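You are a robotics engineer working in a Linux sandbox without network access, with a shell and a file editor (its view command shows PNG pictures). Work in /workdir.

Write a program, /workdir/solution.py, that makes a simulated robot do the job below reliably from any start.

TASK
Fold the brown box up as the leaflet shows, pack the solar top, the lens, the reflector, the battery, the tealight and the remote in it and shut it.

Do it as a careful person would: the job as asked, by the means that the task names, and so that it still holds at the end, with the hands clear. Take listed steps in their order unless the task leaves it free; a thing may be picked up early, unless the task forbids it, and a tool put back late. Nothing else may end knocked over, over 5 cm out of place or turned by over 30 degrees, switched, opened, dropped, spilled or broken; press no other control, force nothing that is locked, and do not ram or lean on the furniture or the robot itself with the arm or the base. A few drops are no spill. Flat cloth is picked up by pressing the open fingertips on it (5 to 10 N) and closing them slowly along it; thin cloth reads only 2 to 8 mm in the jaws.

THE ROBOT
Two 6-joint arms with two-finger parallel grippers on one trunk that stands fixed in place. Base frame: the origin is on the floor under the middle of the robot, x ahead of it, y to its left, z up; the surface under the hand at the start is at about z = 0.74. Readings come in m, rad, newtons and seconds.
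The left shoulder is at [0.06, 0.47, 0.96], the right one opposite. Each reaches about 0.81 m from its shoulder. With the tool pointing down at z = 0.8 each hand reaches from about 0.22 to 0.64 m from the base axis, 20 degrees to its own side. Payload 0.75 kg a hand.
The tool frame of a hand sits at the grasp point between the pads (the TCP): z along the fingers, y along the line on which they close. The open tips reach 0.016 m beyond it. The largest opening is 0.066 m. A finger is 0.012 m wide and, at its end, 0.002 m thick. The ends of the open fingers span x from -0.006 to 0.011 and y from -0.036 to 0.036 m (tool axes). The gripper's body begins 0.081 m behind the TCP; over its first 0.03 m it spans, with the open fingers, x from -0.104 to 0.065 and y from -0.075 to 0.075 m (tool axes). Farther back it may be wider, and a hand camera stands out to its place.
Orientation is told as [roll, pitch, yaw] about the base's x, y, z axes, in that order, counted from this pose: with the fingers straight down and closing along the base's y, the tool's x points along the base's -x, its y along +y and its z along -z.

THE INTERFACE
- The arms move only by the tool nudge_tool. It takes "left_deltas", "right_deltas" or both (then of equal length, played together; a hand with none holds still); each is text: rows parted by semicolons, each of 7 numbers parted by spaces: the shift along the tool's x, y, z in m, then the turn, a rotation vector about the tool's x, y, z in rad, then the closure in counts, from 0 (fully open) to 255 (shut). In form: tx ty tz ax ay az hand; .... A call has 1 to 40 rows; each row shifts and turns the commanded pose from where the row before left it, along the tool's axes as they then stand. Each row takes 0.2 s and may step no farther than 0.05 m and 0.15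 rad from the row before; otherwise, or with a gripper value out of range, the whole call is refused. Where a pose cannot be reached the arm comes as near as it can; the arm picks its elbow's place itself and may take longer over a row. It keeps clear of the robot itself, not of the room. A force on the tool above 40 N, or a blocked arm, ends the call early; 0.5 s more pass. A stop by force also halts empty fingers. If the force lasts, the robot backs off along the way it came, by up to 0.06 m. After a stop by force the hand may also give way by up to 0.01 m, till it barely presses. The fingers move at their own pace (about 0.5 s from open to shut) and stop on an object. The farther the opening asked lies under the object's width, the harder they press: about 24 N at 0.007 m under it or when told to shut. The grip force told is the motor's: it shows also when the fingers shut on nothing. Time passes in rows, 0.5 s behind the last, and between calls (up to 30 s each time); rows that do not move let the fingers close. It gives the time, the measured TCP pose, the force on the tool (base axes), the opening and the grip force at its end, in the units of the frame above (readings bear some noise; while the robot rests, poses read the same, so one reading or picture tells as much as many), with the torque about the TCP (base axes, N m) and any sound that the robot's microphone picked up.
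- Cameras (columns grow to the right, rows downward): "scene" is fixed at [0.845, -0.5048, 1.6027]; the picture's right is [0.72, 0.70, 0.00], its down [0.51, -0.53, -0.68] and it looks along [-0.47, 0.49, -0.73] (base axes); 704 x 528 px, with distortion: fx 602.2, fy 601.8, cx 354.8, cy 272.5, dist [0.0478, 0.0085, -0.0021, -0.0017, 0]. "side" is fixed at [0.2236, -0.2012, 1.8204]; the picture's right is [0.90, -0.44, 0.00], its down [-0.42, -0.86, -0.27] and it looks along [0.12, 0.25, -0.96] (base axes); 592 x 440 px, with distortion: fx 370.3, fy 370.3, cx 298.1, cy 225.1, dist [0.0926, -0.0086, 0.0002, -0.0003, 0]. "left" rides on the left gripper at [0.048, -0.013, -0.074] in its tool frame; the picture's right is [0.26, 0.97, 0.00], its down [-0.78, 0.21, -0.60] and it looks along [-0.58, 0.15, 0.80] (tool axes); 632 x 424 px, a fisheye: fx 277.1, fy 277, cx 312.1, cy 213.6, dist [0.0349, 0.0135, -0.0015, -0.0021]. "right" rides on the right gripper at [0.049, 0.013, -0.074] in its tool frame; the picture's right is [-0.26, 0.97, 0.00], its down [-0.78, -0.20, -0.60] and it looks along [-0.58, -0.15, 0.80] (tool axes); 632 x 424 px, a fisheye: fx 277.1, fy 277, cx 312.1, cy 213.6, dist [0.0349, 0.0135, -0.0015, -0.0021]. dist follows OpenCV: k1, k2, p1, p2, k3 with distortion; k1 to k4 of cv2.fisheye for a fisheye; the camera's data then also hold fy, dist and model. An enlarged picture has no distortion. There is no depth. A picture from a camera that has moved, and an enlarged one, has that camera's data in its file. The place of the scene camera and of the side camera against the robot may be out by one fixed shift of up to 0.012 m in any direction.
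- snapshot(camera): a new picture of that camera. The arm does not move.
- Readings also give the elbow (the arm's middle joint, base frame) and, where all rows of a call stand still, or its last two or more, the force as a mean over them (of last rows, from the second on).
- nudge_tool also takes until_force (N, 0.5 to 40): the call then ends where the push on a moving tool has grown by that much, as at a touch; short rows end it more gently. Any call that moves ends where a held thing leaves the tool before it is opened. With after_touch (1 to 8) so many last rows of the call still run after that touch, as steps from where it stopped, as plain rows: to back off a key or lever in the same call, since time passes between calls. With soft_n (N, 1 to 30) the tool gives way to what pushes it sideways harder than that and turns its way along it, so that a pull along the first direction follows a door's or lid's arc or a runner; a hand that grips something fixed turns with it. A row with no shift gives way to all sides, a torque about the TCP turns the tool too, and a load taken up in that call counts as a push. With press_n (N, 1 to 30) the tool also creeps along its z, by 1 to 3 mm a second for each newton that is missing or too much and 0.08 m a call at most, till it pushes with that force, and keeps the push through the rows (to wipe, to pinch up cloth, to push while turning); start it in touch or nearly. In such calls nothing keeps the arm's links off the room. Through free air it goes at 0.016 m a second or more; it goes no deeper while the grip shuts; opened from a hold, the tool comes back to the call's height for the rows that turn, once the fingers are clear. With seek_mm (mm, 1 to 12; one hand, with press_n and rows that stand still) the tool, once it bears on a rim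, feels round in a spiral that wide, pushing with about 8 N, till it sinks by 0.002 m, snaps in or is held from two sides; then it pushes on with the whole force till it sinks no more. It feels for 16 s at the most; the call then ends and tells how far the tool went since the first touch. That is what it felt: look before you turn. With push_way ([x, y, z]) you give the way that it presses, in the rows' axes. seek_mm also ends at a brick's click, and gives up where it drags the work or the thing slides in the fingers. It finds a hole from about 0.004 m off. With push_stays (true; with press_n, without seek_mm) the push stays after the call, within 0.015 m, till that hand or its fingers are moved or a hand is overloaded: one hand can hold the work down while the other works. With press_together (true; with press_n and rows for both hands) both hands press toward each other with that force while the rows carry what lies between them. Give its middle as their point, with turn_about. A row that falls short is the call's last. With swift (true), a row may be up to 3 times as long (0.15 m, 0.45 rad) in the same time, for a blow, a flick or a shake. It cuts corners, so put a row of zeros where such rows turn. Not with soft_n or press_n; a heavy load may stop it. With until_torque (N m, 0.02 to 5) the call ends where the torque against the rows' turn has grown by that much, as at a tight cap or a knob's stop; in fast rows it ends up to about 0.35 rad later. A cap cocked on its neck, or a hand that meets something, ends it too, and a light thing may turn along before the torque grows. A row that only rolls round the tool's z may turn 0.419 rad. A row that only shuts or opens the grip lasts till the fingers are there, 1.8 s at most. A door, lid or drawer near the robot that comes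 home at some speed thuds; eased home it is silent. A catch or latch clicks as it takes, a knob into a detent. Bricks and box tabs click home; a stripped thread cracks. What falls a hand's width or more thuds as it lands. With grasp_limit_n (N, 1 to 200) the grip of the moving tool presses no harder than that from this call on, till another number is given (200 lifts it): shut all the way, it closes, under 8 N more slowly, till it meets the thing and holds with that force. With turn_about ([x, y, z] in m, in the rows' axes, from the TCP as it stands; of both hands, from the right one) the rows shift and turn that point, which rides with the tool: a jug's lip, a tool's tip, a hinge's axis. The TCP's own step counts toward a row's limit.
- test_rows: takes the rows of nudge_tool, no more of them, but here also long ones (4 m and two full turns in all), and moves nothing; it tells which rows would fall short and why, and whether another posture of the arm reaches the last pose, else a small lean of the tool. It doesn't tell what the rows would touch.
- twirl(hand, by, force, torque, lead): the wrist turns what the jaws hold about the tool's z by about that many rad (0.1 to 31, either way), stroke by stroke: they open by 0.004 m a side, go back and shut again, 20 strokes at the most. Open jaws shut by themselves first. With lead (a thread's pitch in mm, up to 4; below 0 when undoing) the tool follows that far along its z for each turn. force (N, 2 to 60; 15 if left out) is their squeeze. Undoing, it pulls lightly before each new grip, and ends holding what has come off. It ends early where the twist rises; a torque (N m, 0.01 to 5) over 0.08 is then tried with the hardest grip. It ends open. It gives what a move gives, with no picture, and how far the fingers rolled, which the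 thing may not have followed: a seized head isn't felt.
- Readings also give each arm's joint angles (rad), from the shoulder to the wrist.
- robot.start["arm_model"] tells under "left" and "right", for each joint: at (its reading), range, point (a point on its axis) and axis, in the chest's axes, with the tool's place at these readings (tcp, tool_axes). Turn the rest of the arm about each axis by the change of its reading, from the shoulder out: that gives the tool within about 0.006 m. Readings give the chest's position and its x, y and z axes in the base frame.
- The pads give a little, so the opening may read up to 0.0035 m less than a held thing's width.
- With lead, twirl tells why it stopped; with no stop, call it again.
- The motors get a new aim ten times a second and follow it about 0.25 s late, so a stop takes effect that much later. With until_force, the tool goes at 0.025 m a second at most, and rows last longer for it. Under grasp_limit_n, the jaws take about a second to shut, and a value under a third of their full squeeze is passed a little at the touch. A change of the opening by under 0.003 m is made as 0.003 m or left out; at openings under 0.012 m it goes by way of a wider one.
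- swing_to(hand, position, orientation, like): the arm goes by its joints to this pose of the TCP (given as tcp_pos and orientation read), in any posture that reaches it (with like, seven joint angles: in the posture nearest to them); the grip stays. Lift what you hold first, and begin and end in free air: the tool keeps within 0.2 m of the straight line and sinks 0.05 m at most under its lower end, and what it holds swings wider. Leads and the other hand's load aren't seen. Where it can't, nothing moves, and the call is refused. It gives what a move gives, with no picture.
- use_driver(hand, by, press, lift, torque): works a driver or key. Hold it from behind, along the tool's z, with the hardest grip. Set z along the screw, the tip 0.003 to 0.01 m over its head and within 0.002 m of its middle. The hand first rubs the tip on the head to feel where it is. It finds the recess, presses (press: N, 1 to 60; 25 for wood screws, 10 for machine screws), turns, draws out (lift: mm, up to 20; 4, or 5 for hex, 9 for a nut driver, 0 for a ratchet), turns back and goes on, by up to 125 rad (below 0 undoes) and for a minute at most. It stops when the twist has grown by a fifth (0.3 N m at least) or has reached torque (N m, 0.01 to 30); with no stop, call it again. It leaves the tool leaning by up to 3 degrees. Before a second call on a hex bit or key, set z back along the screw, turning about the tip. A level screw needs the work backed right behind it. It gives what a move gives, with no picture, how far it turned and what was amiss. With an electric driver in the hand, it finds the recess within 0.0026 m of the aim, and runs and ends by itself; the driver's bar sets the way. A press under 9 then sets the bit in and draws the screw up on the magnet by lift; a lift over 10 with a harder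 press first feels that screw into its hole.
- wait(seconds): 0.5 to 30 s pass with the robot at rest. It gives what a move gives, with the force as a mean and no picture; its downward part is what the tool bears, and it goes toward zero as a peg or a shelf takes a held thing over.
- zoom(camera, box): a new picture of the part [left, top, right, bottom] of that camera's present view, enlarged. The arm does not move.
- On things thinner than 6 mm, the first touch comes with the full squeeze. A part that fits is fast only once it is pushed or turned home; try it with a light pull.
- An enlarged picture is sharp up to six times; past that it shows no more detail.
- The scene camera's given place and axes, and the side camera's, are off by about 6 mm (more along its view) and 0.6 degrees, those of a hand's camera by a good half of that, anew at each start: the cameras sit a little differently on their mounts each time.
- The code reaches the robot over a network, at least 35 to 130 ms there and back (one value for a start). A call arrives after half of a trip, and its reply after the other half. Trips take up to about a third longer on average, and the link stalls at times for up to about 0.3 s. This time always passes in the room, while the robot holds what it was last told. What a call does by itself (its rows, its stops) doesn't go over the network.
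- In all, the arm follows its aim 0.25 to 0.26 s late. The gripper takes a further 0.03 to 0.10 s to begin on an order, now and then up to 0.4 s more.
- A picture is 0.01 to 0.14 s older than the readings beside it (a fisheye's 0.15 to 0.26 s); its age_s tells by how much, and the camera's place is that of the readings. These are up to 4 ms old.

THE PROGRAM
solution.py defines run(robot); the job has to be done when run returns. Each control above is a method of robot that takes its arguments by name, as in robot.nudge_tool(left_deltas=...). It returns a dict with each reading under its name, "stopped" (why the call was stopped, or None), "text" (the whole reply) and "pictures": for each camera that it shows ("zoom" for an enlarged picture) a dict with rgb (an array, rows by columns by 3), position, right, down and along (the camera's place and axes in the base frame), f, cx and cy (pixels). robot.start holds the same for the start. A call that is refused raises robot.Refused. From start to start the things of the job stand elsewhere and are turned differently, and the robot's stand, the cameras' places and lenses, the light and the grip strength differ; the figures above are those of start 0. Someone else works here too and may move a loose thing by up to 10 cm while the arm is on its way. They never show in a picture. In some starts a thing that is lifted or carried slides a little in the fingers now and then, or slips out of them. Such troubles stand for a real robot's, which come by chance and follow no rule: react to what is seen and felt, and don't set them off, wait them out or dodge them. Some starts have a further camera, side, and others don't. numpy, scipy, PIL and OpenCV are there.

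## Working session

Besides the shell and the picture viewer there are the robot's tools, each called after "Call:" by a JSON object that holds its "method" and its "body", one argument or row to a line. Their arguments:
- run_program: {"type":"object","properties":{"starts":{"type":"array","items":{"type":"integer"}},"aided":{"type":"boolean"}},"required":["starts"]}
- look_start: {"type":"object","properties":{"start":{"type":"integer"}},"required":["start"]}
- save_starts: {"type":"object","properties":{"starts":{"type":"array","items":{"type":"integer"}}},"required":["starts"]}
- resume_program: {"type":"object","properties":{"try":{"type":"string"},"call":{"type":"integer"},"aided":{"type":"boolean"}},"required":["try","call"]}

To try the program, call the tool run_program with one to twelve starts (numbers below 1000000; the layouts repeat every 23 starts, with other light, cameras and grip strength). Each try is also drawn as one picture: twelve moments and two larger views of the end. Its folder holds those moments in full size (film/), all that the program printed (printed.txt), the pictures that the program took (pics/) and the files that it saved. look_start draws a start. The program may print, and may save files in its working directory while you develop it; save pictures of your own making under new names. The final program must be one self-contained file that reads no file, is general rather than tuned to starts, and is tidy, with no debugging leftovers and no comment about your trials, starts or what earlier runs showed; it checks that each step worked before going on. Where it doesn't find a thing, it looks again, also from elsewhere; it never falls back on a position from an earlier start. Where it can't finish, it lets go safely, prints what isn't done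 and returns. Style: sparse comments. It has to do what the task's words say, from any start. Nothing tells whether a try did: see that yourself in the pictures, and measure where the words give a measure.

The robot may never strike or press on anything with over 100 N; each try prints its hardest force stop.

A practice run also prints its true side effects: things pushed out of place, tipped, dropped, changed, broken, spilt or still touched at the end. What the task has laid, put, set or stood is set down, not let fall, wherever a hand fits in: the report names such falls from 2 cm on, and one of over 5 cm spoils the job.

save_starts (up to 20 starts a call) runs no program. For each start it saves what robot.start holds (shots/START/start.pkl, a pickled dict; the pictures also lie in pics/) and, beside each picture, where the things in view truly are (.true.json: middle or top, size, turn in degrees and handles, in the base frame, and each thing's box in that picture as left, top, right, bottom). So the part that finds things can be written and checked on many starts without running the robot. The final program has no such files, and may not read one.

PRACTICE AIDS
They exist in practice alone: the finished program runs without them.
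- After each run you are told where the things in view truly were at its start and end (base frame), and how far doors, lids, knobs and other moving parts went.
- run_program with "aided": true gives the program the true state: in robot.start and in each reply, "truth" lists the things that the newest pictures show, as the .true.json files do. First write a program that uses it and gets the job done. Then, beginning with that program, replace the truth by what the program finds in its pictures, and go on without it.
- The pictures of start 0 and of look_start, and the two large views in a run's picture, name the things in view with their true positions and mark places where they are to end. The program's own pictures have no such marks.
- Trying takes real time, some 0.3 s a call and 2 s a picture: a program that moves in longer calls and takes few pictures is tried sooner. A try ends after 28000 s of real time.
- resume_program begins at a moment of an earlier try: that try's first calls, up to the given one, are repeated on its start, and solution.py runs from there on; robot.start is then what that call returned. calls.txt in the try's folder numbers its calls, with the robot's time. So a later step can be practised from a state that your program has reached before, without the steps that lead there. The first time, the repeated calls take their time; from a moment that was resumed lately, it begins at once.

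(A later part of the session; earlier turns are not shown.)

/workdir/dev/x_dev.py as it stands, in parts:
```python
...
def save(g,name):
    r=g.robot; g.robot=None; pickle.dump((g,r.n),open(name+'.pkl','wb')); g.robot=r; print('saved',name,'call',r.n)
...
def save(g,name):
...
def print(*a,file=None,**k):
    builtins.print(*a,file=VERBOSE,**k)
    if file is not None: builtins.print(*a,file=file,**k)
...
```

```bash
cd /workdir/dev; cat b_job.py; cat x47.py; cat x44.py; cat mk.sh final.sh
```

```text
def viewpoint(x, y, height, heading, tilt):
    return pose(rot(Z, heading) @ rot(Y, -tilt) @ DOWN, (x, y, TABLE + height))


LOW_STANDS = viewpoint(-.13, .11, .2, -70, 4), viewpoint(-.14, -.3, .2, 26, 15)
HIGH_STANDS = viewpoint(-.14, .16, .29, -71, 14), viewpoint(-.14, -.33, .29, 25, 14)
LID_STANDS = viewpoint(-.17, .08, .17, -35, 15), viewpoint(-.15, -.32, .29, 56, 25)
TABLE_VIEWS = [viewpoint(.4, .42, .24, -60, 15), viewpoint(.44, .19, .28, 35, 0), viewpoint(.44, .31, .28, 35, 0), viewpoint(.31, .2, .25, -80, -5)]
CALIBRATION = [(60, 25, 0, (.36, .1, .9)), (90, 45, 0, (.40, .02, .84)), (0, 30, 10, (.3, .05, .88)), (-30, 20, -10, (.3, 0, .92)),
               (120, 35, 20, (.5, .1, .87)), (160, 30, 10, (.5, .12, .92)), (90, 10, -15, (.4, .12, .85)), (45, 10, 20, (.38, .08, .86))]
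PLATFORM = shift(0, 0, TABLE), .37, 1.4, .1


class Job:
    """The steps of the task, and what is known of the box (its frame B and its creases' angles) and of the things to pack."""

    def __init__(self, robot):
        self.rig, self.B, self.angles = Rig(robot), None, dict(FLAT)
        self.seen, self.packed, self.holding = {}, {}, None
        self.cut_short = False

    def find_blank(self):
        rig = self.rig
        views = [rig.view(rig.robot.start, camera) for camera in rig.robot.start['pictures']]
        self.B = search_box(views, shift(.45, 0, TABLE), FLAT, (), .24, range(0, 360, 10), .02)
        for _ in range(2):
            if self.calibrate():
                return self.survey()
        raise Trouble('the blank is not to be seen')

    def calibrate(self):
        """Looks at the flat blank from several poses, to learn where the hands and their cameras truly are."""
        rig, sightings, x, first, misfit = self.rig, [], np.zeros(39), self.B, np.inf
        aside = {arm: pose(DOWN, [.3, side * .42, TABLE + .26]) for arm, side in zip(rig.arms, (1, -1))}
        rig.travel({arm: (T, OPEN) for arm, T in aside.items()})
        for arm, side in zip(rig.arms, (1, -1)):
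            for i, (heading, lean, tilt, place) in enumerate(CALIBRATION):
                R = rot(X, -side * lean) @ rot(Y, -tilt) @ rot(Z, -side * heading) @ DOWN
                T = pose(R, np.multiply(place, [1, side, 1]) - [0, .1 * (side < 0), 0])
                rig.move({arm: [T]}) if i else rig.travel({arm: T})
                view = rig.look(arm.name)
                record(rig, [view], 'cal')  # note(
                found = search_box([view], self.B, FLAT, (), .06, range(-12, 13, 3), .01)
                camera, information, count = best_sight(view, [self.B, found])
                if count > 60:
                    sightings.append((arm, view.q, camera, whitener(information)))
                    x, self.B, misfit = calibrate(rig.arms, sightings, first, x)
                    if misfit > 2 and len(sightings) > 1:
                        sightings.pop()
                        x, self.B, misfit = calibrate(rig.arms, sightings, first, x)
                print(arm.name, count, round(misfit, 2), 1000 * self.B[:2, 3])  # note(
            rig.move({arm: [aside[arm]]})
        return misfit < 2 and all(sum(sighting[0] is arm for sighting in sightings) > 4 for arm in rig.arms)

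    def look_from(self, stands):
        rig, middle = self.rig, np.clip(self.B[:2, 3], [.37, -.13], [.48, .22])
        rig.travel({arm: (shift(middle, 0) @ T, arm.gap if self.holding else OPEN) for arm, T in zip(rig.arms, stands)})
        return [rig.look('left'), rig.look('right', 0)]

    def survey(self, moved=()):
        """Looks at the box with both hands' cameras, and again from elsewhere if it isn't as expected."""
        lid_up = 'back wall' in moved or self.angles['back wall'] > 20
        views = self.look_from(HIGH_STANDS) + self.look_from(LID_STANDS) if lid_up else self.look_from(LOW_STANDS)
        B, angles, quality = track(views, self.B, self.angles, moved)
        report(self, views, B, angles, quality)  # note(
        if quality < (.5 if lid_up else .72):
            views += self.look_from(LOW_STANDS if lid_up else HIGH_STANDS)
            B, angles, quality = track(views, self.B, self.angles, moved, [crease for crease in FLAT if crease not in (*FRONT[1:], 'lid')])
            report(self, views, B, angles, quality)  # note(
        if quality < .5:
            raise Trouble('the box is not to be made out')
        self.B = B
        self.angles.update(angles)

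    def until(self, what, done, act, moved=(), station=None, tries=3, needed=True):
        """Acts, with the box at its station, and looks at the creases that should have moved, till they are as they should be."""
        for _ in range(tries):
            if done():
                return
            if station:
                self.bring_box(*station)
            tag(self, what, _)  # note(
            stops = self.rig.stops
            try:
                act()
            except Trouble as trouble:
                print(f'While {what}: {trouble}')
                self.stand_clear()
            self.cut_short = self.rig.stops > stops
            self.survey(moved)
        if needed and not done():
            raise Trouble(what + ' did not work')

    def bring_box(self, x, y, distance):
        G, move = shift(x, y, TABLE), carry if self.angles['front wall'] > 80 else drag

        def there(slack=1):
            off = to_vector(inv(G) @ self.B) / slack
            return np.linalg.norm(off[:2]) < distance and abs(np.degrees(off[5])) < 3

        def act():
            move(self.rig, self.B, G)
            self.B = self.B @ from_vector(.9 * to_vector(inv(self.B) @ G))

        self.until('moving the box', there, act, tries=5, needed=False)
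        if not there(3):
            raise Trouble('the box cannot be brought into reach')

    @staticmethod
    def misread(arm):
        """The room to add where the robot takes that hand to be nearer to its platform than it is."""
        T = pose(DOWN, (.25, 0, .8))
        return .7 * np.clip((T - arm.forward(arm.reach(T)))[0, 3], 0, .018)

    def fold_sides(self):
        rig, angles = self.rig, self.angles
        for_rim = {-1: (.412 + self.misread(rig.left), -.083, .008), 1: (.395, -.083, .008)}
        for sx in ENDS:
            side, other = f'{ENDS[sx]} side', f'{ENDS[-sx]} side'
            self.until(f'creasing the {side}', lambda: angles[side] > 4.5, lambda: crease_side(rig, self.B, sx, angles[other] < 4.5),
                       [side], for_rim[-sx], needed=False)
        for sx in 1, -1:
            side, ears = f'{ENDS[sx]} side', [f'{ENDS[sx]} {end} ear' for end in ('front', 'back')]
            self.until(f'folding the {side} up', lambda: angles[side] > (87 if self.cut_short else 79),
                       lambda: fold_side(rig, self.B, sx, max(angles[side], 9), 162), [side, *ears], for_rim[sx], 5)

    def fold_ears(self):
        for sy, end in (1, 'front'), (-1, 'back'):
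            ears = {sx: f'{ENDS[sx]} {end} ear' for sx in ENDS}

            def out():
                return {sx: self.angles[ear] for sx, ear in ears.items() if self.angles[ear] < 70}

            self.until(f'folding the {end} ears in', lambda: not out(), lambda: fold_ears(self.rig, self.B, sy, out(), 158),
                       list(ears.values()), (.394, -.089, .012))

    def fold_front(self):
        rig, angles, wall = self.rig, self.angles, ['front wall']

        def roll():
            if angles['front wall'] < 20:
                self.bring_box(.408 + self.misread(rig.right), -.092, .009)
                self.until('creasing the front wall', lambda: angles['front wall'] > 4, lambda: crease_front(rig, self.B), wall, needed=False)
            roll_front(rig, self.B, [angles[crease] for crease in FRONT])

        def upright():
            return angles['front wall'] > 80 and angles['wall top'] > 70

        for _ in range(3):
            self.until('folding the front wall', upright, roll, wall)
            for press in press_front, seat_front:
                self.until('seating the tabs', lambda: rig.clicks >= 2 or not upright(), lambda: press(rig, self.B), wall, tries=1, needed=False)
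        if not upright():
            raise Trouble('the front wall does not stay folded')

    def find(self, name):
        """Where an item lies: on the table, or else in the tray."""
        rig, arm = self.rig, self.rig.left
        for T in TABLE_VIEWS:
            if name in self.seen:
                return True
            rig.travel({arm: (T, OPEN)})
            view = rig.look('left')
            record(rig, [view], 'items')  # note(
            for other in set(ITEMS) - set(self.seen) - set(self.packed):
                matches = [match_item(view, ITEMS[other], shift(x, y, TABLE), .05, .002)
                           for x in np.arange(.25, .7, .1) for y in np.arange(.12, .55, .1)]
                likeness, P = max([m for m in matches if np.abs(apply(inv(self.B), m[1][:3, 3])[:2]).max() > .12], key=lambda m: m[0])
                print('  sees', other, round(likeness, 2), P[:2, 3].round(3))  # note(
                if likeness > .54:
                    self.seen[other] = P
        if name not in self.seen:
            matches = [match_item(view, ITEMS[name], self.B @ shift(x, y, CARD), .015, .002, CARD_LOOK)
                       for x in np.arange(-.075, .08, .03) for y in np.arange(-.075, .08, .03)]
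            free = [m for m in matches if all(np.linalg.norm((m[1] - Q)[:2, 3]) > .03 for Q in self.packed.values())]
            likeness, P = max(free, key=lambda m: m[0])
            if likeness > .45:
                self.seen[name] = P
        return name in self.seen

    def plan(self, name):
        item = ITEMS[name]
        others = [(P, ITEMS[n].length, ITEMS[n].width, ITEMS[n].height + .005) for n, P in {**self.seen, **self.packed}.items() if n != name]
        return plan_grasp(self.rig.left, item, self.seen[name], self.slot(name), others + tray_walls(self.B) + [PLATFORM])

    def slot(self, name):
        return self.B @ pose(rot(Z, 90), (*ITEMS[name].slot, CARD))

    def aim_at(self, name):
        """Brings the hand just over an item, looking till it is sure of its place. Gives the poses to take and put it, or None."""
        rig, arm = self.rig, self.rig.left
        take, put = self.plan(name)
        for _ in range(4):
            hover_over(rig, arm, take, OPEN)
            view, P = rig.look('left'), self.seen[name]
            record(rig, [view], name)  # note(
            likeness, P = match_item(view, ITEMS[name], P, .03, .001, CARD_LOOK if P[2, 3] > TABLE + CARD / 2 else (0, 0, 0))
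            print('  close', name, round(likeness, 2), 1000 * (P - self.seen[name])[:2, 3])  # note(
            if likeness < .45:
                break
            self.seen[name] = P
            take, put = self.plan(name)
            off = to_vector(inv(arm.goal) @ take @ shift(0, 0, -.03))
            if np.linalg.norm(off[:3]) < .008 and np.linalg.norm(off[3:]) < .2:
                return take, put
        rig.move({arm: [shift(0, 0, .07) @ arm.goal]})

    def put_in(self, name):
        rig, arm, item = self.rig, self.rig.left, ITEMS[name]
        poses = self.find(name) and self.aim_at(name)
        self.seen.pop(name, None)
        if not poses or not grasp(rig, arm, item, poses[0]):
            return False
        take, put = poses
        self.holding = item, take
        bring(rig, arm, take, put, self.B)
        if item.fills(arm.opening):
            view = rig.look('left')
            B, _, quality = fit_box([view], self.B, self.angles, spans=(.008, .005, .003, .003))
            record(rig, [view], 'over'); print('  over', round(quality, 2), 1000 * (B - self.B)[:2, 3])  # note(
            if quality < .5 or np.linalg.norm((B - self.B)[:2, 3]) > .012:
                put = inv(self.B) @ put
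                self.survey()
                put = self.B @ put
                rig.travel({arm: shift(0, 0, .09) @ put})
        if item.fills(arm.opening) and set_down(rig, arm, item, put):
            self.packed[name] = self.slot(name)
        else:
            self.seen.clear()
        self.holding = None
        report_item(self, name)  # note(
        return name in self.packed

    def pack(self):
        self.bring_box(.39, .02, .012)
        for name in ITEMS:
            for _ in range(5):
                tag(self, name, _)  # note(
                if self.put_in(name):
                    break
            else:
                raise Trouble(f'could not pack the {name}')
        self.survey()

    def fold_lid(self):
        rig, angles, station = self.rig, self.angles, (.402, .19, .018)
        self.bring_box(.4, .183, .008)
        for sx in 1, -1:
            wing = f'{ENDS[sx]} wing'
            self.until(f'creasing the {wing}', lambda: angles[wing] > 10, lambda: raise_wing(rig, self.B, sx), [wing], station)
            self.until(f'folding the {wing} in', lambda: angles[wing] > 92, lambda: fold_wing(rig, self.B, sx, angles[wing], 174), [wing], station, 4)
        self.until('folding the flap in', lambda: angles['flap'] > 49, lambda: fold_flap(rig, self.B, angles['flap'], 103), ['flap'], station)

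    def shut(self):
        rig, angles = self.rig, self.angles

        def lid():
            return angles['back wall'] + angles['lid']

        def act():
            if lid() < 120:
                self.bring_box(.402, .192, .022)
                press_front(rig, self.B)
            shut_lid(rig, self.B, min(lid() - 5, 60))
            angles.update({'near wing': 90, 'far wing': 90, 'flap': 88})

        self.until('raising the lid', lambda: lid() > 30, lambda: raise_lid(rig, self.B), ['back wall'], (.4, .19, .022))
        self.until('shutting the lid', lambda: lid() > 174 and angles['flap'] > 45, act, ['back wall', 'flap'], tries=2)

    def stand_clear(self):
        """Sets down what the left hand carries, and lifts both hands away open."""
        rig = self.rig
        if self.holding:
            item, take = self.holding
            rig.move({rig.left: [shift(0, 0, .08) @ take]})
            set_down(rig, rig.left, item, take)
        for arm in rig.arms:
            T = arm.now
            rig.move({arm: [(T, max(arm.gap, .03)), T, T @ shift(0, 0, -max(TABLE + .17 - T[2, 3], 0))]}, step=.015)


def run(robot):
    job = Job(robot)
    steps = [('find the blank', job.find_blank), ('fold the sides up', job.fold_sides), ('fold the ears in', job.fold_ears),
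             ('fold and lock the front wall', job.fold_front), ('pack the things', job.pack),
             ('fold the wings and the flap', job.fold_lid), ('shut the lid', job.shut)]
    try:
        while steps:
            steps[0][1]()
            steps.pop(0)
    except (Trouble, robot.Refused) as trouble:
        print(f'Stopped: {trouble}. Not done:', ', '.join(name for name, _ in steps))
        try:
            job.stand_clear()
        except (Trouble, robot.Refused) as trouble:
            print(f'Could not clear the hands: {trouble}')
    else:
        print('The box is folded, packed and shut.')
def adopt(robot,path):
    job=loadjob(robot,path)
    for a in job.rig.arms: a.read(robot.start); a.restart(); a.astray=True
    return job
def run(robot):
    def f():
        job=adopt(robot,'082_start132/c777')
        job.survey(['back wall','flap']); print(state(job.rig))
        job.shut()
    guarded(f)
JLOG=[]
_play=Rig.play
def _logplay(g,plan,**k):
    before={a.name:(a.q.copy(),a.way.copy()) for a in g.arms}
    r=_play(g,plan,**k)
    import inspect
    st=[f.function for f in inspect.stack(0)[1:5]]
    for a in plan:
        JLOG.append(dict(n=g.robot.n,tag=TAG[0],st=st,arm=a.name,q0=before[a.name][0],q=a.q.copy(),aim=a.aim.copy(),way=a.way.copy(),trim=a.trim.copy(),off=a.tip()-apply(a.goal,fingertip()),tip=a.tip(),F=g.robot.last[a.name+'_ft_force'],Tq=g.robot.last[a.name+'_ft_torque'],gap=a.opening,cmd=a.solve(a.mount@a.sent,a.aim,.06)+a.offsets if a.solve(a.mount@a.sent,a.aim,.06) is not None else None))
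    return r
Rig.play=_logplay
def run(robot):
    def f():
        job=Job(Spy(robot))
        job.find_blank(); job.fold_sides(); job.fold_ears(); job.fold_front(); job.pack(); job.fold_lid(); job.shut()
    guarded(f)
    pickle.dump(JLOG,open('jlog.pkl','wb'))
#!/bin/bash
cd /workdir/dev; cat a_*.py b_*.py x_dev.py "$@" > ../solution.py; python3 -c "import ast;ast.parse(open('../solution.py').read())"
#!/bin/bash
cd /workdir/dev; cat 0_head.py a_*.py b_*.py | grep -v 'note(' > ../solution.py; python3 -m pyflakes ../solution.py 2>/dev/null; python3 -c "import ast;ast.parse(open('../solution.py').read())"; wc -l ../solution.py
```

```bash
cd /workdir/dev; cat x_dev.py; cat x46.py; cat ts2.py; ls ../runs/087_start138/pics | tail -44
```

```text
import pickle, os
np.set_printoptions(linewidth=200, suppress=True, precision=1)
class Spy:
    def __init__(s, robot, n=0): s.r=robot; s.n=n; s.start=robot.start; s.Refused=robot.Refused; s.truth={}; s.note(robot.start)
    def note(s, r):
        for t in r.get('truth',[]) or []: s.truth[t['name']]=t
        s.fresh={t['name'] for t in r.get('truth',[]) or []}; s.last=r
    def __getattr__(s, k):
        def f(**kw):
            r=getattr(s.r,k)(**kw); s.n+=1; s.note(r); return r
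        return f
def short(n): return n[10:].replace('right','N').replace('left','F').replace(' ','').replace('front','f').replace('back','b')
def ang(g): return ' '.join(f"{short(n)}={t['now']:.1f}" for n,t in g.robot.truth.items() if 'now' in t and abs(t['now'])>.5 and n in g.robot.fresh)
def truebox(g):
    t=g.robot.truth['brown box']; return pose(rot(Z,t['yaw']+180),[*t['centre'][:2],.74])
def tell(g,tag,*arms):
    B=inv(truebox(g)); t=g.robot.truth['brown box']; s=tag
    for a in arms:
        s+=f" {a.name[0]} tip {1000*apply(B,a.tip())} off {1000*(a.tip()-apply(a.goal,fingertip()))} F {np.round(g.robot.last[a.name+'_ft_force'])} gap {1000*a.opening:.0f}"
    print(s,'|',ang(g),'| box',t['centre'],t['yaw'],t['tilt'])
def save(g,name):
    r=g.robot; g.robot=None; pickle.dump((g,r.n),open(name+'.pkl','wb')); g.robot=r; print('saved',name,'call',r.n)
class U(pickle.Unpickler):
    def find_class(s,m,n): return globals()[n] if n in globals() and isinstance(globals()[n],type) else super().find_class(m,n)
def load(robot,path):
    d,n=pickle.load(open('/workdir/runs/'+path+'.pkl','rb'))
    def mk(o):
        if isinstance(o,dict) and '__cls' in o:
            if id(o) not in seen:
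                x=seen[id(o)]=object.__new__(globals()[o['__cls']]); x.__dict__.update({k:mk(v) for k,v in o.items() if k!='__cls'})
            return seen[id(o)]
        if isinstance(o,(list,tuple)): return type(o)(mk(v) for v in o)
        if isinstance(o,dict): return {k:mk(v) for k,v in o.items()}
        return o
    seen={}; g=mk(d); g.robot=Spy(robot,n); return g
def save(g,name):
    seen={}
    def un(o):
        if isinstance(o,Spy): return None
        if type(o).__name__ in globals() and isinstance(o,globals()[type(o).__name__]) and hasattr(o,'__dict__'):
            if id(o) not in seen:
                x=seen[id(o)]={'__cls':type(o).__name__}; x.update({k:un(v) for k,v in o.__dict__.items()})
            return seen[id(o)]
        if isinstance(o,(list,tuple)): return type(o)(un(v) for v in o)
        if isinstance(o,dict): return {k:un(v) for k,v in o.items()}
        return o
    pickle.dump((un(g),g.robot.n),open(name+'.pkl','wb')); print('saved',name,'call',g.robot.n)
def aided_calibration(g):
    B=truebox(g)
    g.swing(g.right,pose(DOWN,[.3,-.45,1.0]))
    for arm,sg in ((g.left,1),(g.right,-1)):
        S=[]
        for yaw,lean,side,p in ((60,25,0,(.36,.1,.9)),(90,45,0,(.40,.02,.84)),(0,30,10,(.3,.05,.88)),(-30,20,-10,(.3,0,.92)),(120,35,20,(.5,.1,.87)),(160,30,10,(.5,.12,.92)),(90,10,-15,(.4,.12,.85)),(45,10,20,(.38,.08,.86))):
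            R=rot(X,-sg*lean)@rot(Y,-side)@rot(Z,-sg*yaw)@DOWN
            T=pose(R,np.array(p)*[1,sg,1]+[0,-.1*(sg<0),0])
            if S: g.move({arm:[T]})
            else: g.swing(arm,T)
            v=g.look(arm.name); C,H,n=sight_blank(v,inv(B)@v.T)
            e=to_vector(inv(v.T)@B@C)
            if n>40: S.append((v.q,B@C,whitener(H))); r=calibrate(arm,S)
            print(arm.name,n,1000*e,round((r**2).sum()))
        g.move({arm:[pose(DOWN,[.3,sg*.4,1.0])]})
        print(1000*arm.offsets,1000*to_vector(inv(arm.first_eye)@arm.eye))
def state(g): b=g.robot.truth['brown box']; return f"{ang(g)} box {b['centre'][:2]} {b['yaw']}"+(f" tilt {b['tilt']}" if b['tilt'] else '')
ARMLOG=[]
_read=Arm.read
def _logread(s,r):
    _read(s,r)
    if hasattr(s,'sent'): ARMLOG.append((s.name,s.sent,s.q,s.reading,r[s.name+'_ft_force'],r[s.name+'_ft_torque'],s.way))
Arm.read=_logread
def savelog(): pickle.dump(ARMLOG,open('armlog.pkl','wb'))
import re
def note(g,text,only=''):
    b=g.robot.truth['brown box']
    print(text,*[w for w in ang(g).split() if re.search(only,w) and abs(float(w.split('=')[1]))>1],b['centre'][:2],b['yaw'],*(['tilt',b['tilt']] if b['tilt'] else []))
SEEN=set()
_call=Rig.call
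def _hear(g,c,**k):
    r=_call(g,c,**k)
    for l in r.get('text','').split('\n'):
        if re.search('sound|click|thud|heard',l,re.I): print('HEARD',l[:150])
        elif l.strip() and not re.match(r'(left|right)_|clock|chest',l):
            key=re.sub(r'[-\d.]+','#',l)
            if key not in SEEN or re.search('short|clear|near',l): SEEN.add(key); print('TEXT',g.robot.n,c,l[:260])
    return r
Rig.call=_hear
def trueitem(g,n):
    t=g.robot.truth[n]; return pose(rot(Z,t['yaw']),[*t['centre'][:2],.74])
def where(g,*names):
    B=inv(truebox(g)); print(*[f"{n} {1000*apply(B,g.robot.truth['brown box '+n]['centre'])} {g.robot.truth['brown box '+n]['now']}" for n in names if 'brown box '+n in g.robot.fresh])

PARTS={'right':'near','left':'far','lid wing':'wing','lid flap':'flap'}
def partname(n):
    n=n[10:]
    for a,b in PARTS.items(): n=n.replace(a,b)
    return n
HINGES=[f'{e} {p}' for e in ('near','far') for p in ('side','front ear','back ear','wing')]+['front wall','wall top','inner wall','back wall','lid','flap']
LOG=[]; TAG=['']; LOUD=[]
def record(g,views,what):
    LOG.append(dict(tag=TAG[0],what=what,n=g.robot.n,truth=dict(g.robot.truth),fresh=set(g.robot.fresh),
        views=[dict(name=v.name,png=cv2.imencode('.png',v.rgb)[1],T=v.T,q=v.q,tool=v.arm.now,gap=v.arm.opening,focal=v.focal,centre=v.centre,dist=v.dist,model=v.model) for v in views]))
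def glance(g,arm,what): record(g,[g.look(arm.name)],what)
def aided_survey(job,views):
    g=job.rig; record(g,views,'survey'); job.B=truebox(g); old=dict(job.angles)
    for n,t in g.robot.truth.items():
        if 'now' in t and n.startswith('brown box'): job.angles[partname(n)]=t['now']
    b=g.robot.truth['brown box']
    print('  ->',*[f'{n}={a:.0f}' for n,a in job.angles.items() if abs(a-old[n])>2],b['centre'][:2],round((b['yaw']+360)%360-180),file=OUT)
import sys,io
OUT=io.StringIO()
def tag(job,what,attempt):
    TAG[0]=what; print('##',what,attempt,'call',job.rig.robot.n); print(what,attempt or '',end='',file=OUT); save(job,f'c{job.rig.robot.n}',job.rig)
def save(o,name,g=None):
    seen={}; g=g or o
    def un(o):
        if isinstance(o,Spy): return None
        if type(o).__name__ in globals() and isinstance(o,globals()[type(o).__name__]) and hasattr(o,'__dict__') and not isinstance(o,np.ndarray):
            if id(o) not in seen:
                x=seen[id(o)]={'__cls':type(o).__name__}; x.update({k:un(v) for k,v in o.__dict__.items()})
            return seen[id(o)]
        if isinstance(o,(list,tuple)): return type(o)(un(v) for v in o)
        if isinstance(o,dict): return {k:un(v) for k,v in o.items()}
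        return o
    pickle.dump((un(o),g.robot.n),open(name+'.pkl','wb'))
def loadjob(robot,path):
    job=load(robot,path); job.rig.robot=job.robot; del job.robot
    job.rig.__dict__.setdefault('stops',0); job.__dict__.setdefault('cut_short',False)
    return job
_note=Spy.note
def _jump(s,r):
    for t in r.get('truth',[]) or []:
        o=s.truth.get(t['name'])
        if o and t['name'] in getattr(s,'fresh',()) and (t['name'] in ITEMS or t['name']=='brown box'):
            d=np.linalg.norm(np.subtract(o['centre'],t['centre'])[:2]); near=min(np.linalg.norm(np.subtract(r.get(h+'_tcp_pos',[0,0,0]),t['centre'])) for h in ('left','right'))
            if d>.015 and not re.search('moving|placing',TAG[0]) and (near>.05): print('JUMP',t['name'],s.n,o['centre'],t['centre'],round(near,3),file=OUT)
    _note(s,r)
Spy.note=_jump
def finish(short=True):
    pickle.dump(LOG,open('log.pkl','wb')); open('out.txt','w').write(OUT.getvalue())
import builtins
VERBOSE=io.StringIO()
def print(*a,file=None,**k):
    builtins.print(*a,file=VERBOSE,**k)
    if file is not None: builtins.print(*a,file=file,**k)
def guarded(f):
    import traceback
    try: f(); end='DONE'
    except Exception as e: print(traceback.format_exc()); end=f'FAILED {TAG[0]}: {e!r}'
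    finish(); open('verbose.txt','w').write(VERBOSE.getvalue()); builtins.print(end)

def report(job,views,B,angles,q):
    g=job.rig; record(g,views,'survey'); LOG[-1].update(B=B,angles=angles,B0=job.B,angles0=dict(job.angles))
    v=to_vector(inv(truebox(g))@B); T=job.__dict__.setdefault('truth',dict(FLAT)); old=dict(T); out=[]
    for n,t in g.robot.truth.items():
        if 'now' in t and n.startswith('brown box') and n in g.robot.fresh:
            k=partname(n); T[k]=t['now']
    for k in FLAT:
        if abs(T[k]-old[k])>4 or abs(angles[k]-job.angles[k])>5: out.append(f"{short('brown box '+k.replace('near','right').replace('far','left'))}={angles[k]:.0f}/{T[k]:.0f}")
    print(f' q{100*q:.0f} [{1000*v[0]:.0f} {1000*v[1]:.0f} {np.degrees(v[5]):.1f}]',*out,f'@{B[0,3]:.3f},{B[1,3]:.3f},{np.degrees(to_vector(B)[5]):.0f}',file=OUT)
def report_item(job,name):
    g=job.rig; t=g.robot.truth[name]; p=1000*(apply(inv(truebox(g)),t['centre'])-[*ITEMS[name].slot,0])
    print(f"({p[0]:.0f} {p[1]:.0f} {p[2]:.0f}{' tilt %s'%t['tilt'] if t['tilt'] else ''}{'' if name in job.packed else ' LOST'}) ",end='',file=OUT)
def felt(arm,point):
    q=arm.q; J=np.array([apply(arm.true(q+e*1e-5),point)-apply(arm.true(q),point) for e in np.eye(6)])/1e-5
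    W=np.array([1,1,1,1,1,.3])/np.array([.4,3,1.7,.25,.3,.06])
    return np.linalg.lstsq(J*W[:,None],JOINT_STIFFNESS*(arm.aim-q)*W,rcond=None)[0]
def adopt(robot,path):
    job=loadjob(robot,path)
    for a in job.rig.arms: a.read(robot.start); a.restart(); a.astray=True
    return job
_n=note
def note(g,text,only=''): _n(g,text,'wall|side|fear')
def run(robot):
    def f():
        job=adopt(robot,'082_start129/c342')
        job.angles.update({'near side':81,'near front ear':86,'near back ear':85})
        job.survey(['front wall']); print(state(job.rig))
        roll_front(job.rig,job.B,[job.angles[c] for c in FRONT]); job.survey(['front wall'])
    guarded(f)
# offline re-tracking of an unaided run's survey pictures: ts2.py RUN  pairs given as N:moved,moved
import sys
sys.argv,ARGS=sys.argv[:1],sys.argv[1:]
src=open('/workdir/dev/tc1.py').read().split("if __name__")[0].replace("    c=[o[1]","    globals().update(JOB=job,VIEW=view)\n    c=[o[1]")
exec(src)
run=ARGS[0]; one(run); job=JOB; print=builtins.print
fs=sorted(glob.glob(f'/workdir/runs/{run}/pics/*.json'))
fs=[f for f in fs if '/000_' not in f][16:]
pairs=[(a,b) for a,b in zip(fs,fs[1:]) if 'left' in a and 'right' in b and int(os.path.basename(b)[:3])==int(os.path.basename(a)[:3])+1]
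M=dict(a.split(':') for a in ARGS[1:])
for a,b in pairs:
    n=os.path.basename(a)[:3]; moved=[m for m in M.get(n,'').split(',') if m]
    old=dict(job.angles); job.B,job.angles,q=track([VIEW(a),VIEW(b)],job.B,job.angles,moved)
    print(n,f'q{q:.2f}',job.B[:2,3].round(3).tolist(),*[f'{k}={v:.0f}' for k,v in job.angles.items() if abs(v-old[k])>2.5 or 'side' in k])
610_left.json
610_left.png
611_right.json
611_right.png
640_left.json
640_left.png
641_right.json
641_right.png
681_left.json
681_left.png
682_right.json
682_right.png
711_left.json
711_left.png
712_right.json
712_right.png
751_left.json
751_left.png
752_right.json
752_right.png
790_left.json
790_left.png
791_right.json
791_right.png
813_left.json
813_left.png
814_right.json
814_right.png
817_left.json
817_left.png
818_right.json
818_right.png
856_left.json
856_left.png
857_right.json
857_right.png
860_left.json
860_left.png
861_right.json
861_right.png
889_left.json
889_left.png
890_right.json
890_right.png
```

```bash
cd /workdir/runs/087_start138/pics; python3 -c "
from PIL import Image
n=['790_left','791_right','813_left','814_right','817_left','818_right','856_left','857_right','860_left','861_right','889_left','890_right']
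W,H=632,424
im=Image.new('RGB',(W*3,H*2))
for i,k in enumerate(['813_left','817_left','818_right','856_left','860_left','861_right']): im.paste(Image.open(k+'.png'),(W*(i%3),H*(i//3)))
im.save('/tmp/v.png')"
```

```text
(no output)
```

View /tmp/v.png

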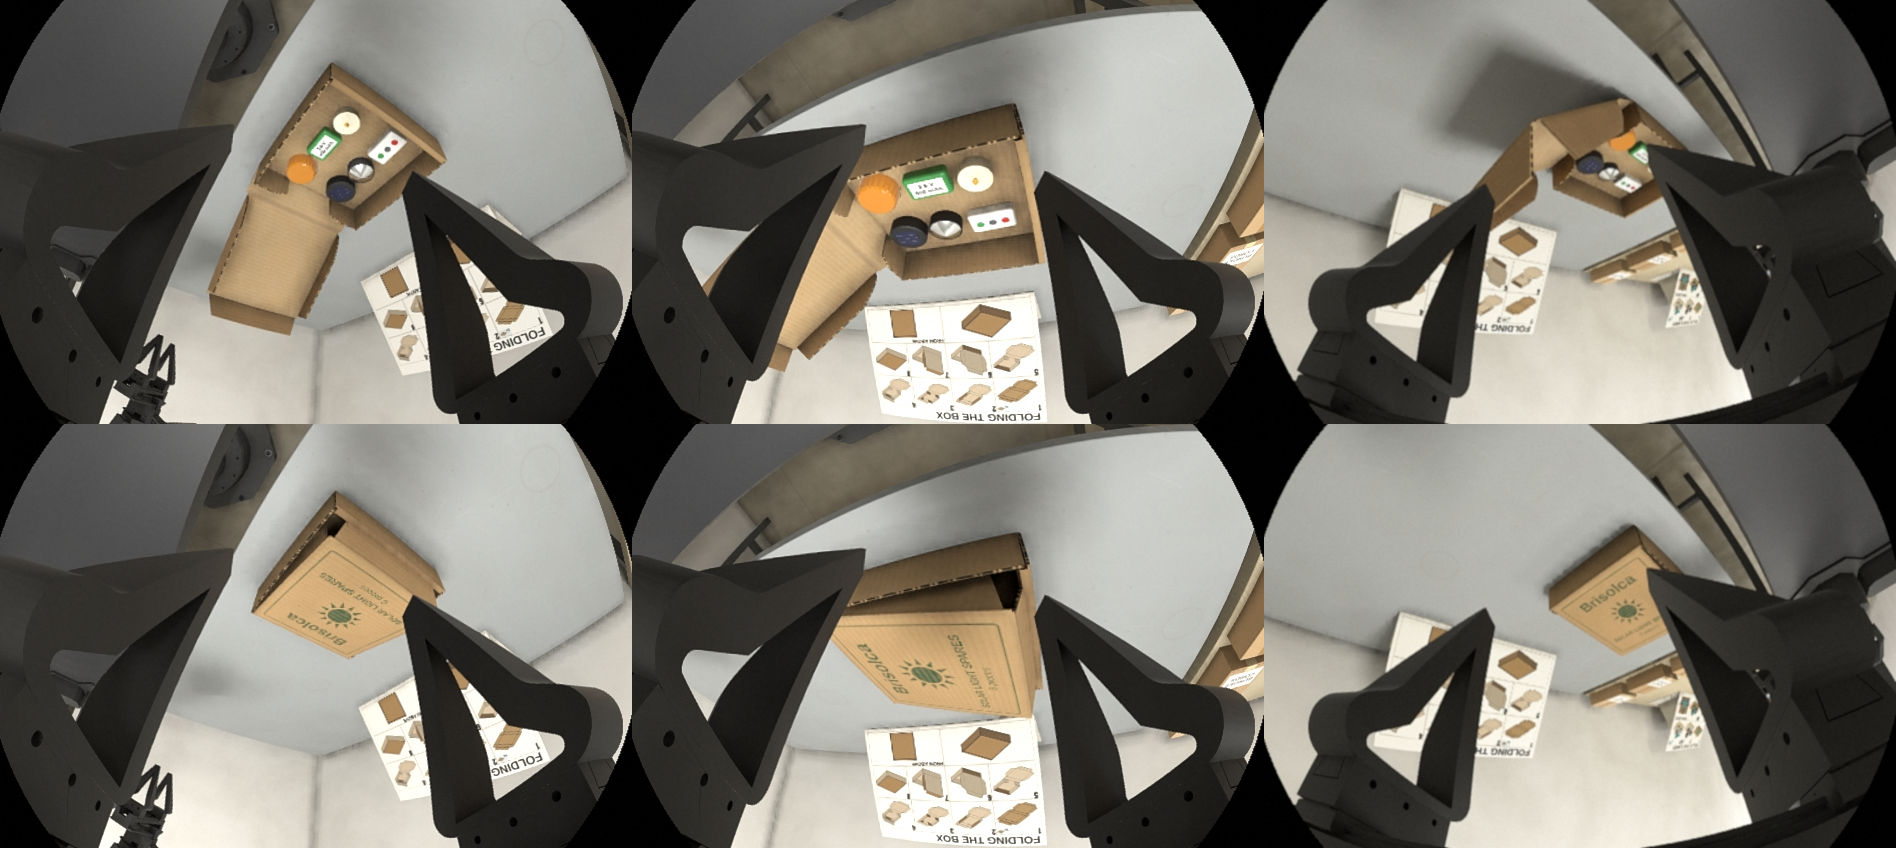

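```bash
cd /workdir/runs/087_start138/pics; python3 -c "
from PIL import Image
a=Image.open('856_left.png').crop((240,50,460,250)).resize((880,800),Image.BICUBIC)
b=Image.open('860_left.png').crop((200,100,420,300)).resize((880,800),Image.BICUBIC)
im=Image.new('RGB',(1760,800)); im.paste(a,(0,0)); im.paste(b,(880,0)); im.save('/tmp/v.png')"; cd /workdir/dev; cat tc1.py; cat /tmp/tk.py
cat > x48.py <<'E'
def run(robot):
    s=robot.start
    for t in s['truth']:
        if t['name'].startswith('brown'): builtins.print(t['name'],t['centre'],t.get('now'),t.get('yaw'),t.get('tilt'))
    builtins.print(s['text'])
    for c in ('left','right','scene'):
        r=robot.snapshot(camera=c)
        builtins.print(c,[(t['name'][10:],t.get('now')) for t in r['truth'] if t['name'].startswith('brown')])
E
./mk.sh x48.py
```

```text
import sys,json,time,os
os.environ['OMP_NUM_THREADS']=os.environ['OPENBLAS_NUM_THREADS']='1'
exec(open('/workdir/dev/logs.py').read())
cv2.setNumThreads(1)
from PIL import Image
L=getlog('080_start113'); EYE={n:inv(L[i]['views'][0]['tool'])@L[i]['views'][0]['T'] for n,i in (('left',0),('right',8))}
def pic(f):
    d=json.load(open(f)); d['rgb']=np.array(Image.open(f[:-5]+'.png').convert('RGB')); return d
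def one(run):
    n=int(run.split('start')[1]); job=Job(Fake(n%23)); rig=job.rig
    t=[t for t in json.load(open(f'/workdir/shots/{n%23}/pics/000_scene.true.json'))['things'] if t['name']=='brown box'][0]
    TB=pose(rot(Z,t['yaw']+180),[*t['centre'][:2],.74])
    fs=sorted(glob.glob(f'/workdir/runs/{run}/pics/*.json')); first=[f for f in fs if '/000_' in f]; rest=[f for f in fs if '/000_' not in f][:16]
    if len(rest)<16: return run+' short'
    def view(f):
        name=f.split('_')[-1][:-5]; d=pic(f); arm={'left':rig.left,'right':rig.right}.get(name)
        if arm:
            T=View(d,name).T; nom=object.__new__(Arm); nom.__dict__.update(shoulder=arm.shoulder,offsets=np.zeros(6),mount=np.eye(4))
            arm.reading=T@inv(EYE[name]); arm.q=nom.solve(arm.reading,None,.06)
        return View(d,name,arm)
    job.B=search_box([view(f) for f in first],shift(.45,0,TABLE),FLAT,(),.24,range(0,360,10),.02)
    e0=to_vector(inv(TB)@job.B)
    it=iter(rest); rig.look=lambda *a: view(next(it)); rig.move=rig.travel=lambda *a,**k: None
    out=[]; globals()['record']=lambda *a: None; globals()['print']=lambda *a: out.append(a)
    t0=time.time(); ok=job.calibrate(); e=to_vector(inv(TB)@job.B)
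    c=[o[1] for o in out]; m=[o[2] for o in out]
    return (run,ok,min(c),c[0],c[8],max(m),m[-1],sum(a==b for a,b in zip(m,m[1:])),np.round(1000*e[:2]),round(np.degrees(e[5]),1),np.round(1000*e0[:2]),round(time.time()-t0))
if __name__=='__main__':
    from multiprocessing import Pool
    runs=sorted(os.path.basename(r) for r in glob.glob('/workdir/runs/*') if re.match(sys.argv[1],os.path.basename(r)) and os.path.isdir(r))
    R=Pool(os.cpu_count()).map(one,runs,1); pickle.dump(R,open('/tmp/tc1.pkl','wb'))
    R=[r for r in R if not isinstance(r,str)]
    builtins.print(len(R),'ok',sum(r[1] for r in R),'min count',sorted(r[2] for r in R)[:8],'first',sorted(min(r[3:5]) for r in R)[:8],'max misfit',sorted(r[5] for r in R)[-6:],'secs',max(r[-1] for r in R))
    for r in R:
        if not r[1] or r[2]<75 or r[5]>1.3 or np.abs(r[8]).max()>8 or abs(r[9])>1.2: builtins.print(*r)
import glob,re,sys
for pat in sys.argv[1:]:
  for f in sorted(glob.glob(f'/workdir/runs/{pat}/verbose.txt')):
    t=open(f).read()
    if ' caught' not in t: continue
    out=[]
    for l in t[t.index(' caught')-1:].split('\n'):
        if re.match(r' (t |caught|out|pressed|free)',l):
            g=lambda k:(re.search(r' '+k+r'=([-\d.]+)',l) or [0,'nan'])[1]
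            b=float(g('bwall')); lid=float(g('lid')); fl=float(g('lidflap'))
            out.append(f'{180-b-lid:.0f}/{fl:.0f}')
        if 'stopped' in l: out.append('STOP')
    print(f.split('/')[3].ljust(13),' '.join(o.rjust(6) for o in out))
```

View /tmp/v.png

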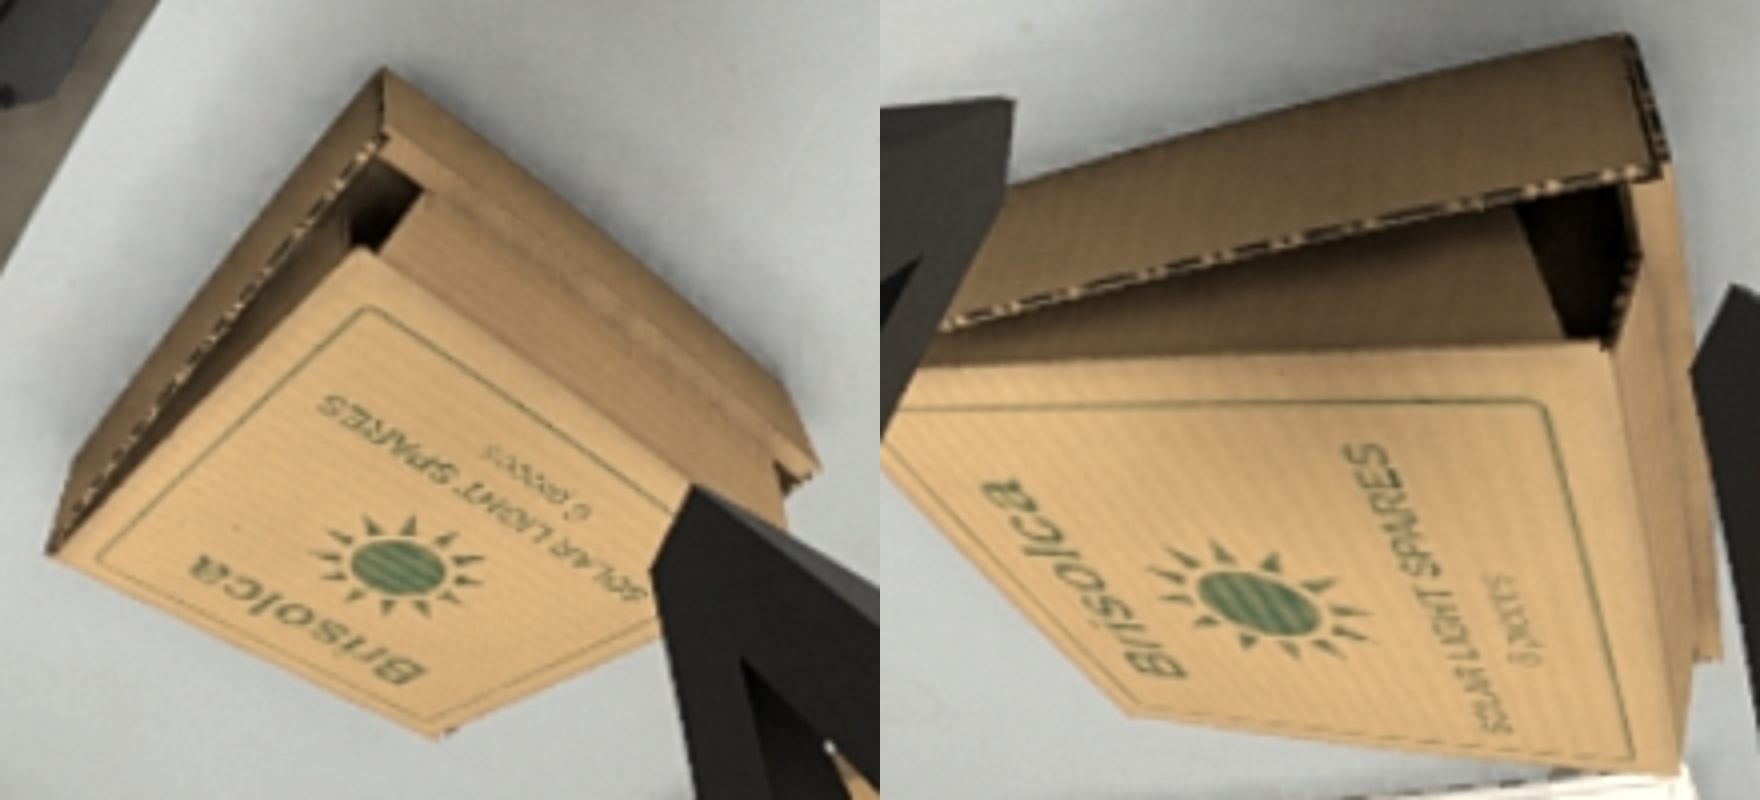

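Call:
{"method": "resume_program", "body": {
  "try": "087_start138",
  "call": 785,
  "aided": true
}}

```text
start 138: the program crashed; ended at 1708 s after 0 calls; force stops 2, the hardest at 40 N; side effects: spares box lid is still touched; picture: runs/088_start138/film.png
truly, at the start (base frame, m): brown box middle [0.43, -0.061, 0.741], turned 153.0 degrees; solar top middle [0.338, 0.207, 0.75], turned 3.0 degrees; brown box inside top [0.429, -0.063, 0.743], turned 153.0 degrees; lens middle [0.348, 0.302, 0.751], turned -2.0 degrees; reflector middle [0.427, 0.265, 0.752], turned -17.0 degrees; battery middle [0.442, 0.379, 0.748], turned 27.0 degrees; tealight middle [0.549, 0.189, 0.753], turned -6.0 degrees; remote middle [0.527, 0.342, 0.748], turned 18.0 degrees; brown box right side middle [0.317, -0.003, 0.741], turned to 0.0 degrees (shut 90.0, open 0.0); brown box right back ear middle [0.256, -0.12, 0.741], turned to 0.0 degrees (shut 90.0, open 0.0); brown box right front ear middle [0.378, 0.115, 0.741], turned to -0.0 degrees (shut 90.0, open 0.0); brown box back wall middle [0.369, -0.179, 0.741], turned to -0.0 degrees (shut 90.0, open 0.0); brown box front wall middle [0.491, 0.056, 0.741], turned to -0.0 degrees (shut 90.0, open 0.0); brown box wall top middle [0.504, 0.082, 0.741], turned to -0.0 degrees (shut 90.0, open 0.0); stock carton middle [0.485, 0.695, 0.765], turned -91.0 degrees; brown box right lid wing middle [0.205, -0.24, 0.741], turned to 0.0 degrees (shut 90.0, open 0.0)
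truly, at the end (base frame, m): brown box middle [0.414, 0.206, 0.741], turned 178.0 degrees; solar top middle [0.451, 0.139, 0.753], turned -6.0 degrees; brown box inside top [0.414, 0.204, 0.743], turned 178.0 degrees; lens middle [0.371, 0.139, 0.754], turned -36.0 degrees; reflector middle [0.454, 0.193, 0.755], turned -34.0 degrees; battery middle [0.374, 0.205, 0.751], turned 88.0 degrees; tealight middle [0.378, 0.258, 0.756], turned -37.0 degrees; remote middle [0.456, 0.257, 0.751], turned -90.0 degrees; brown box lid flap middle [0.416, 0.3, 0.813], turned to 88.3 degrees (shut 90.0, open 0.0); brown box back wall middle [0.411, 0.097, 0.767], turned to 86.5 degrees (shut 90.0, open 0.0); brown box wall top middle [0.417, 0.309, 0.792], turned to 92.2 degrees (shut 90.0, open 0.0); brown box right back ear middle [0.338, 0.104, 0.767], turned to 89.4 degrees (shut 90.0, open 0.0); brown box inner wall middle [0.416, 0.305, 0.767], turned to 87.0 degrees (shut 90.0, open 0.0); brown box front wall middle [0.417, 0.312, 0.767], turned to 89.4 degrees (shut 90.0, open 0.0); brown box right front ear middle [0.344, 0.311, 0.767], turned to 89.6 degrees (shut 90.0, open 0.0); brown box lid middle [0.413, 0.195, 0.813], turned to 81.8 degrees (shut 90.0, open 0.0)
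truly, parts that move: brown box right side turns from 90 (shut) to 0 (open) degrees: 0 at the start, 0 to 152.9 on the way, 89.9 at the end; brown box right back ear turns from 90 (shut) to 0 (open) degrees: 0 at the start, -52.5 to 152.3 on the way, 89.4 at the end; brown box right front ear turns from 90 (shut) to 0 (open) degrees: -0 at the start, -52.5 to 152.8 on the way, 89.6 at the end; brown box back wall turns from 90 (shut) to 0 (open) degrees: -0 at the start, -3.1 to 90.5 on the way, 86.5 at the end; brown box front wall turns from 90 (shut) to 0 (open) degrees: -0 at the start, -0.1 to 90.5 on the way, 89.4 at the end; brown box wall top turns from 90 (shut) to 0 (open) degrees: -0 at the start, -0 to 98.3 on the way, 92.2 at the end; brown box right lid wing turns from 90 (shut) to 0 (open) degrees: 0 at the start, 0 to 172 on the way, 95.8 at the end; brown box left lid wing turns from 90 (shut) to 0 (open) degrees: 0 at the start, 0 to 171.8 on the way, 98.3 at the end
brown box [0.414, 0.206, 0.741] None 178.0 0
Traceback (most recent call last):
  File "solution.py", line 1753, in run
    if t['name'].startswith('brown'): builtins.print(t['name'],t['centre'],t.get('now'),t.get('yaw'),t.get('tilt'))
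                                                               ~^^^^^^^^^^
KeyError: 'centre'
```

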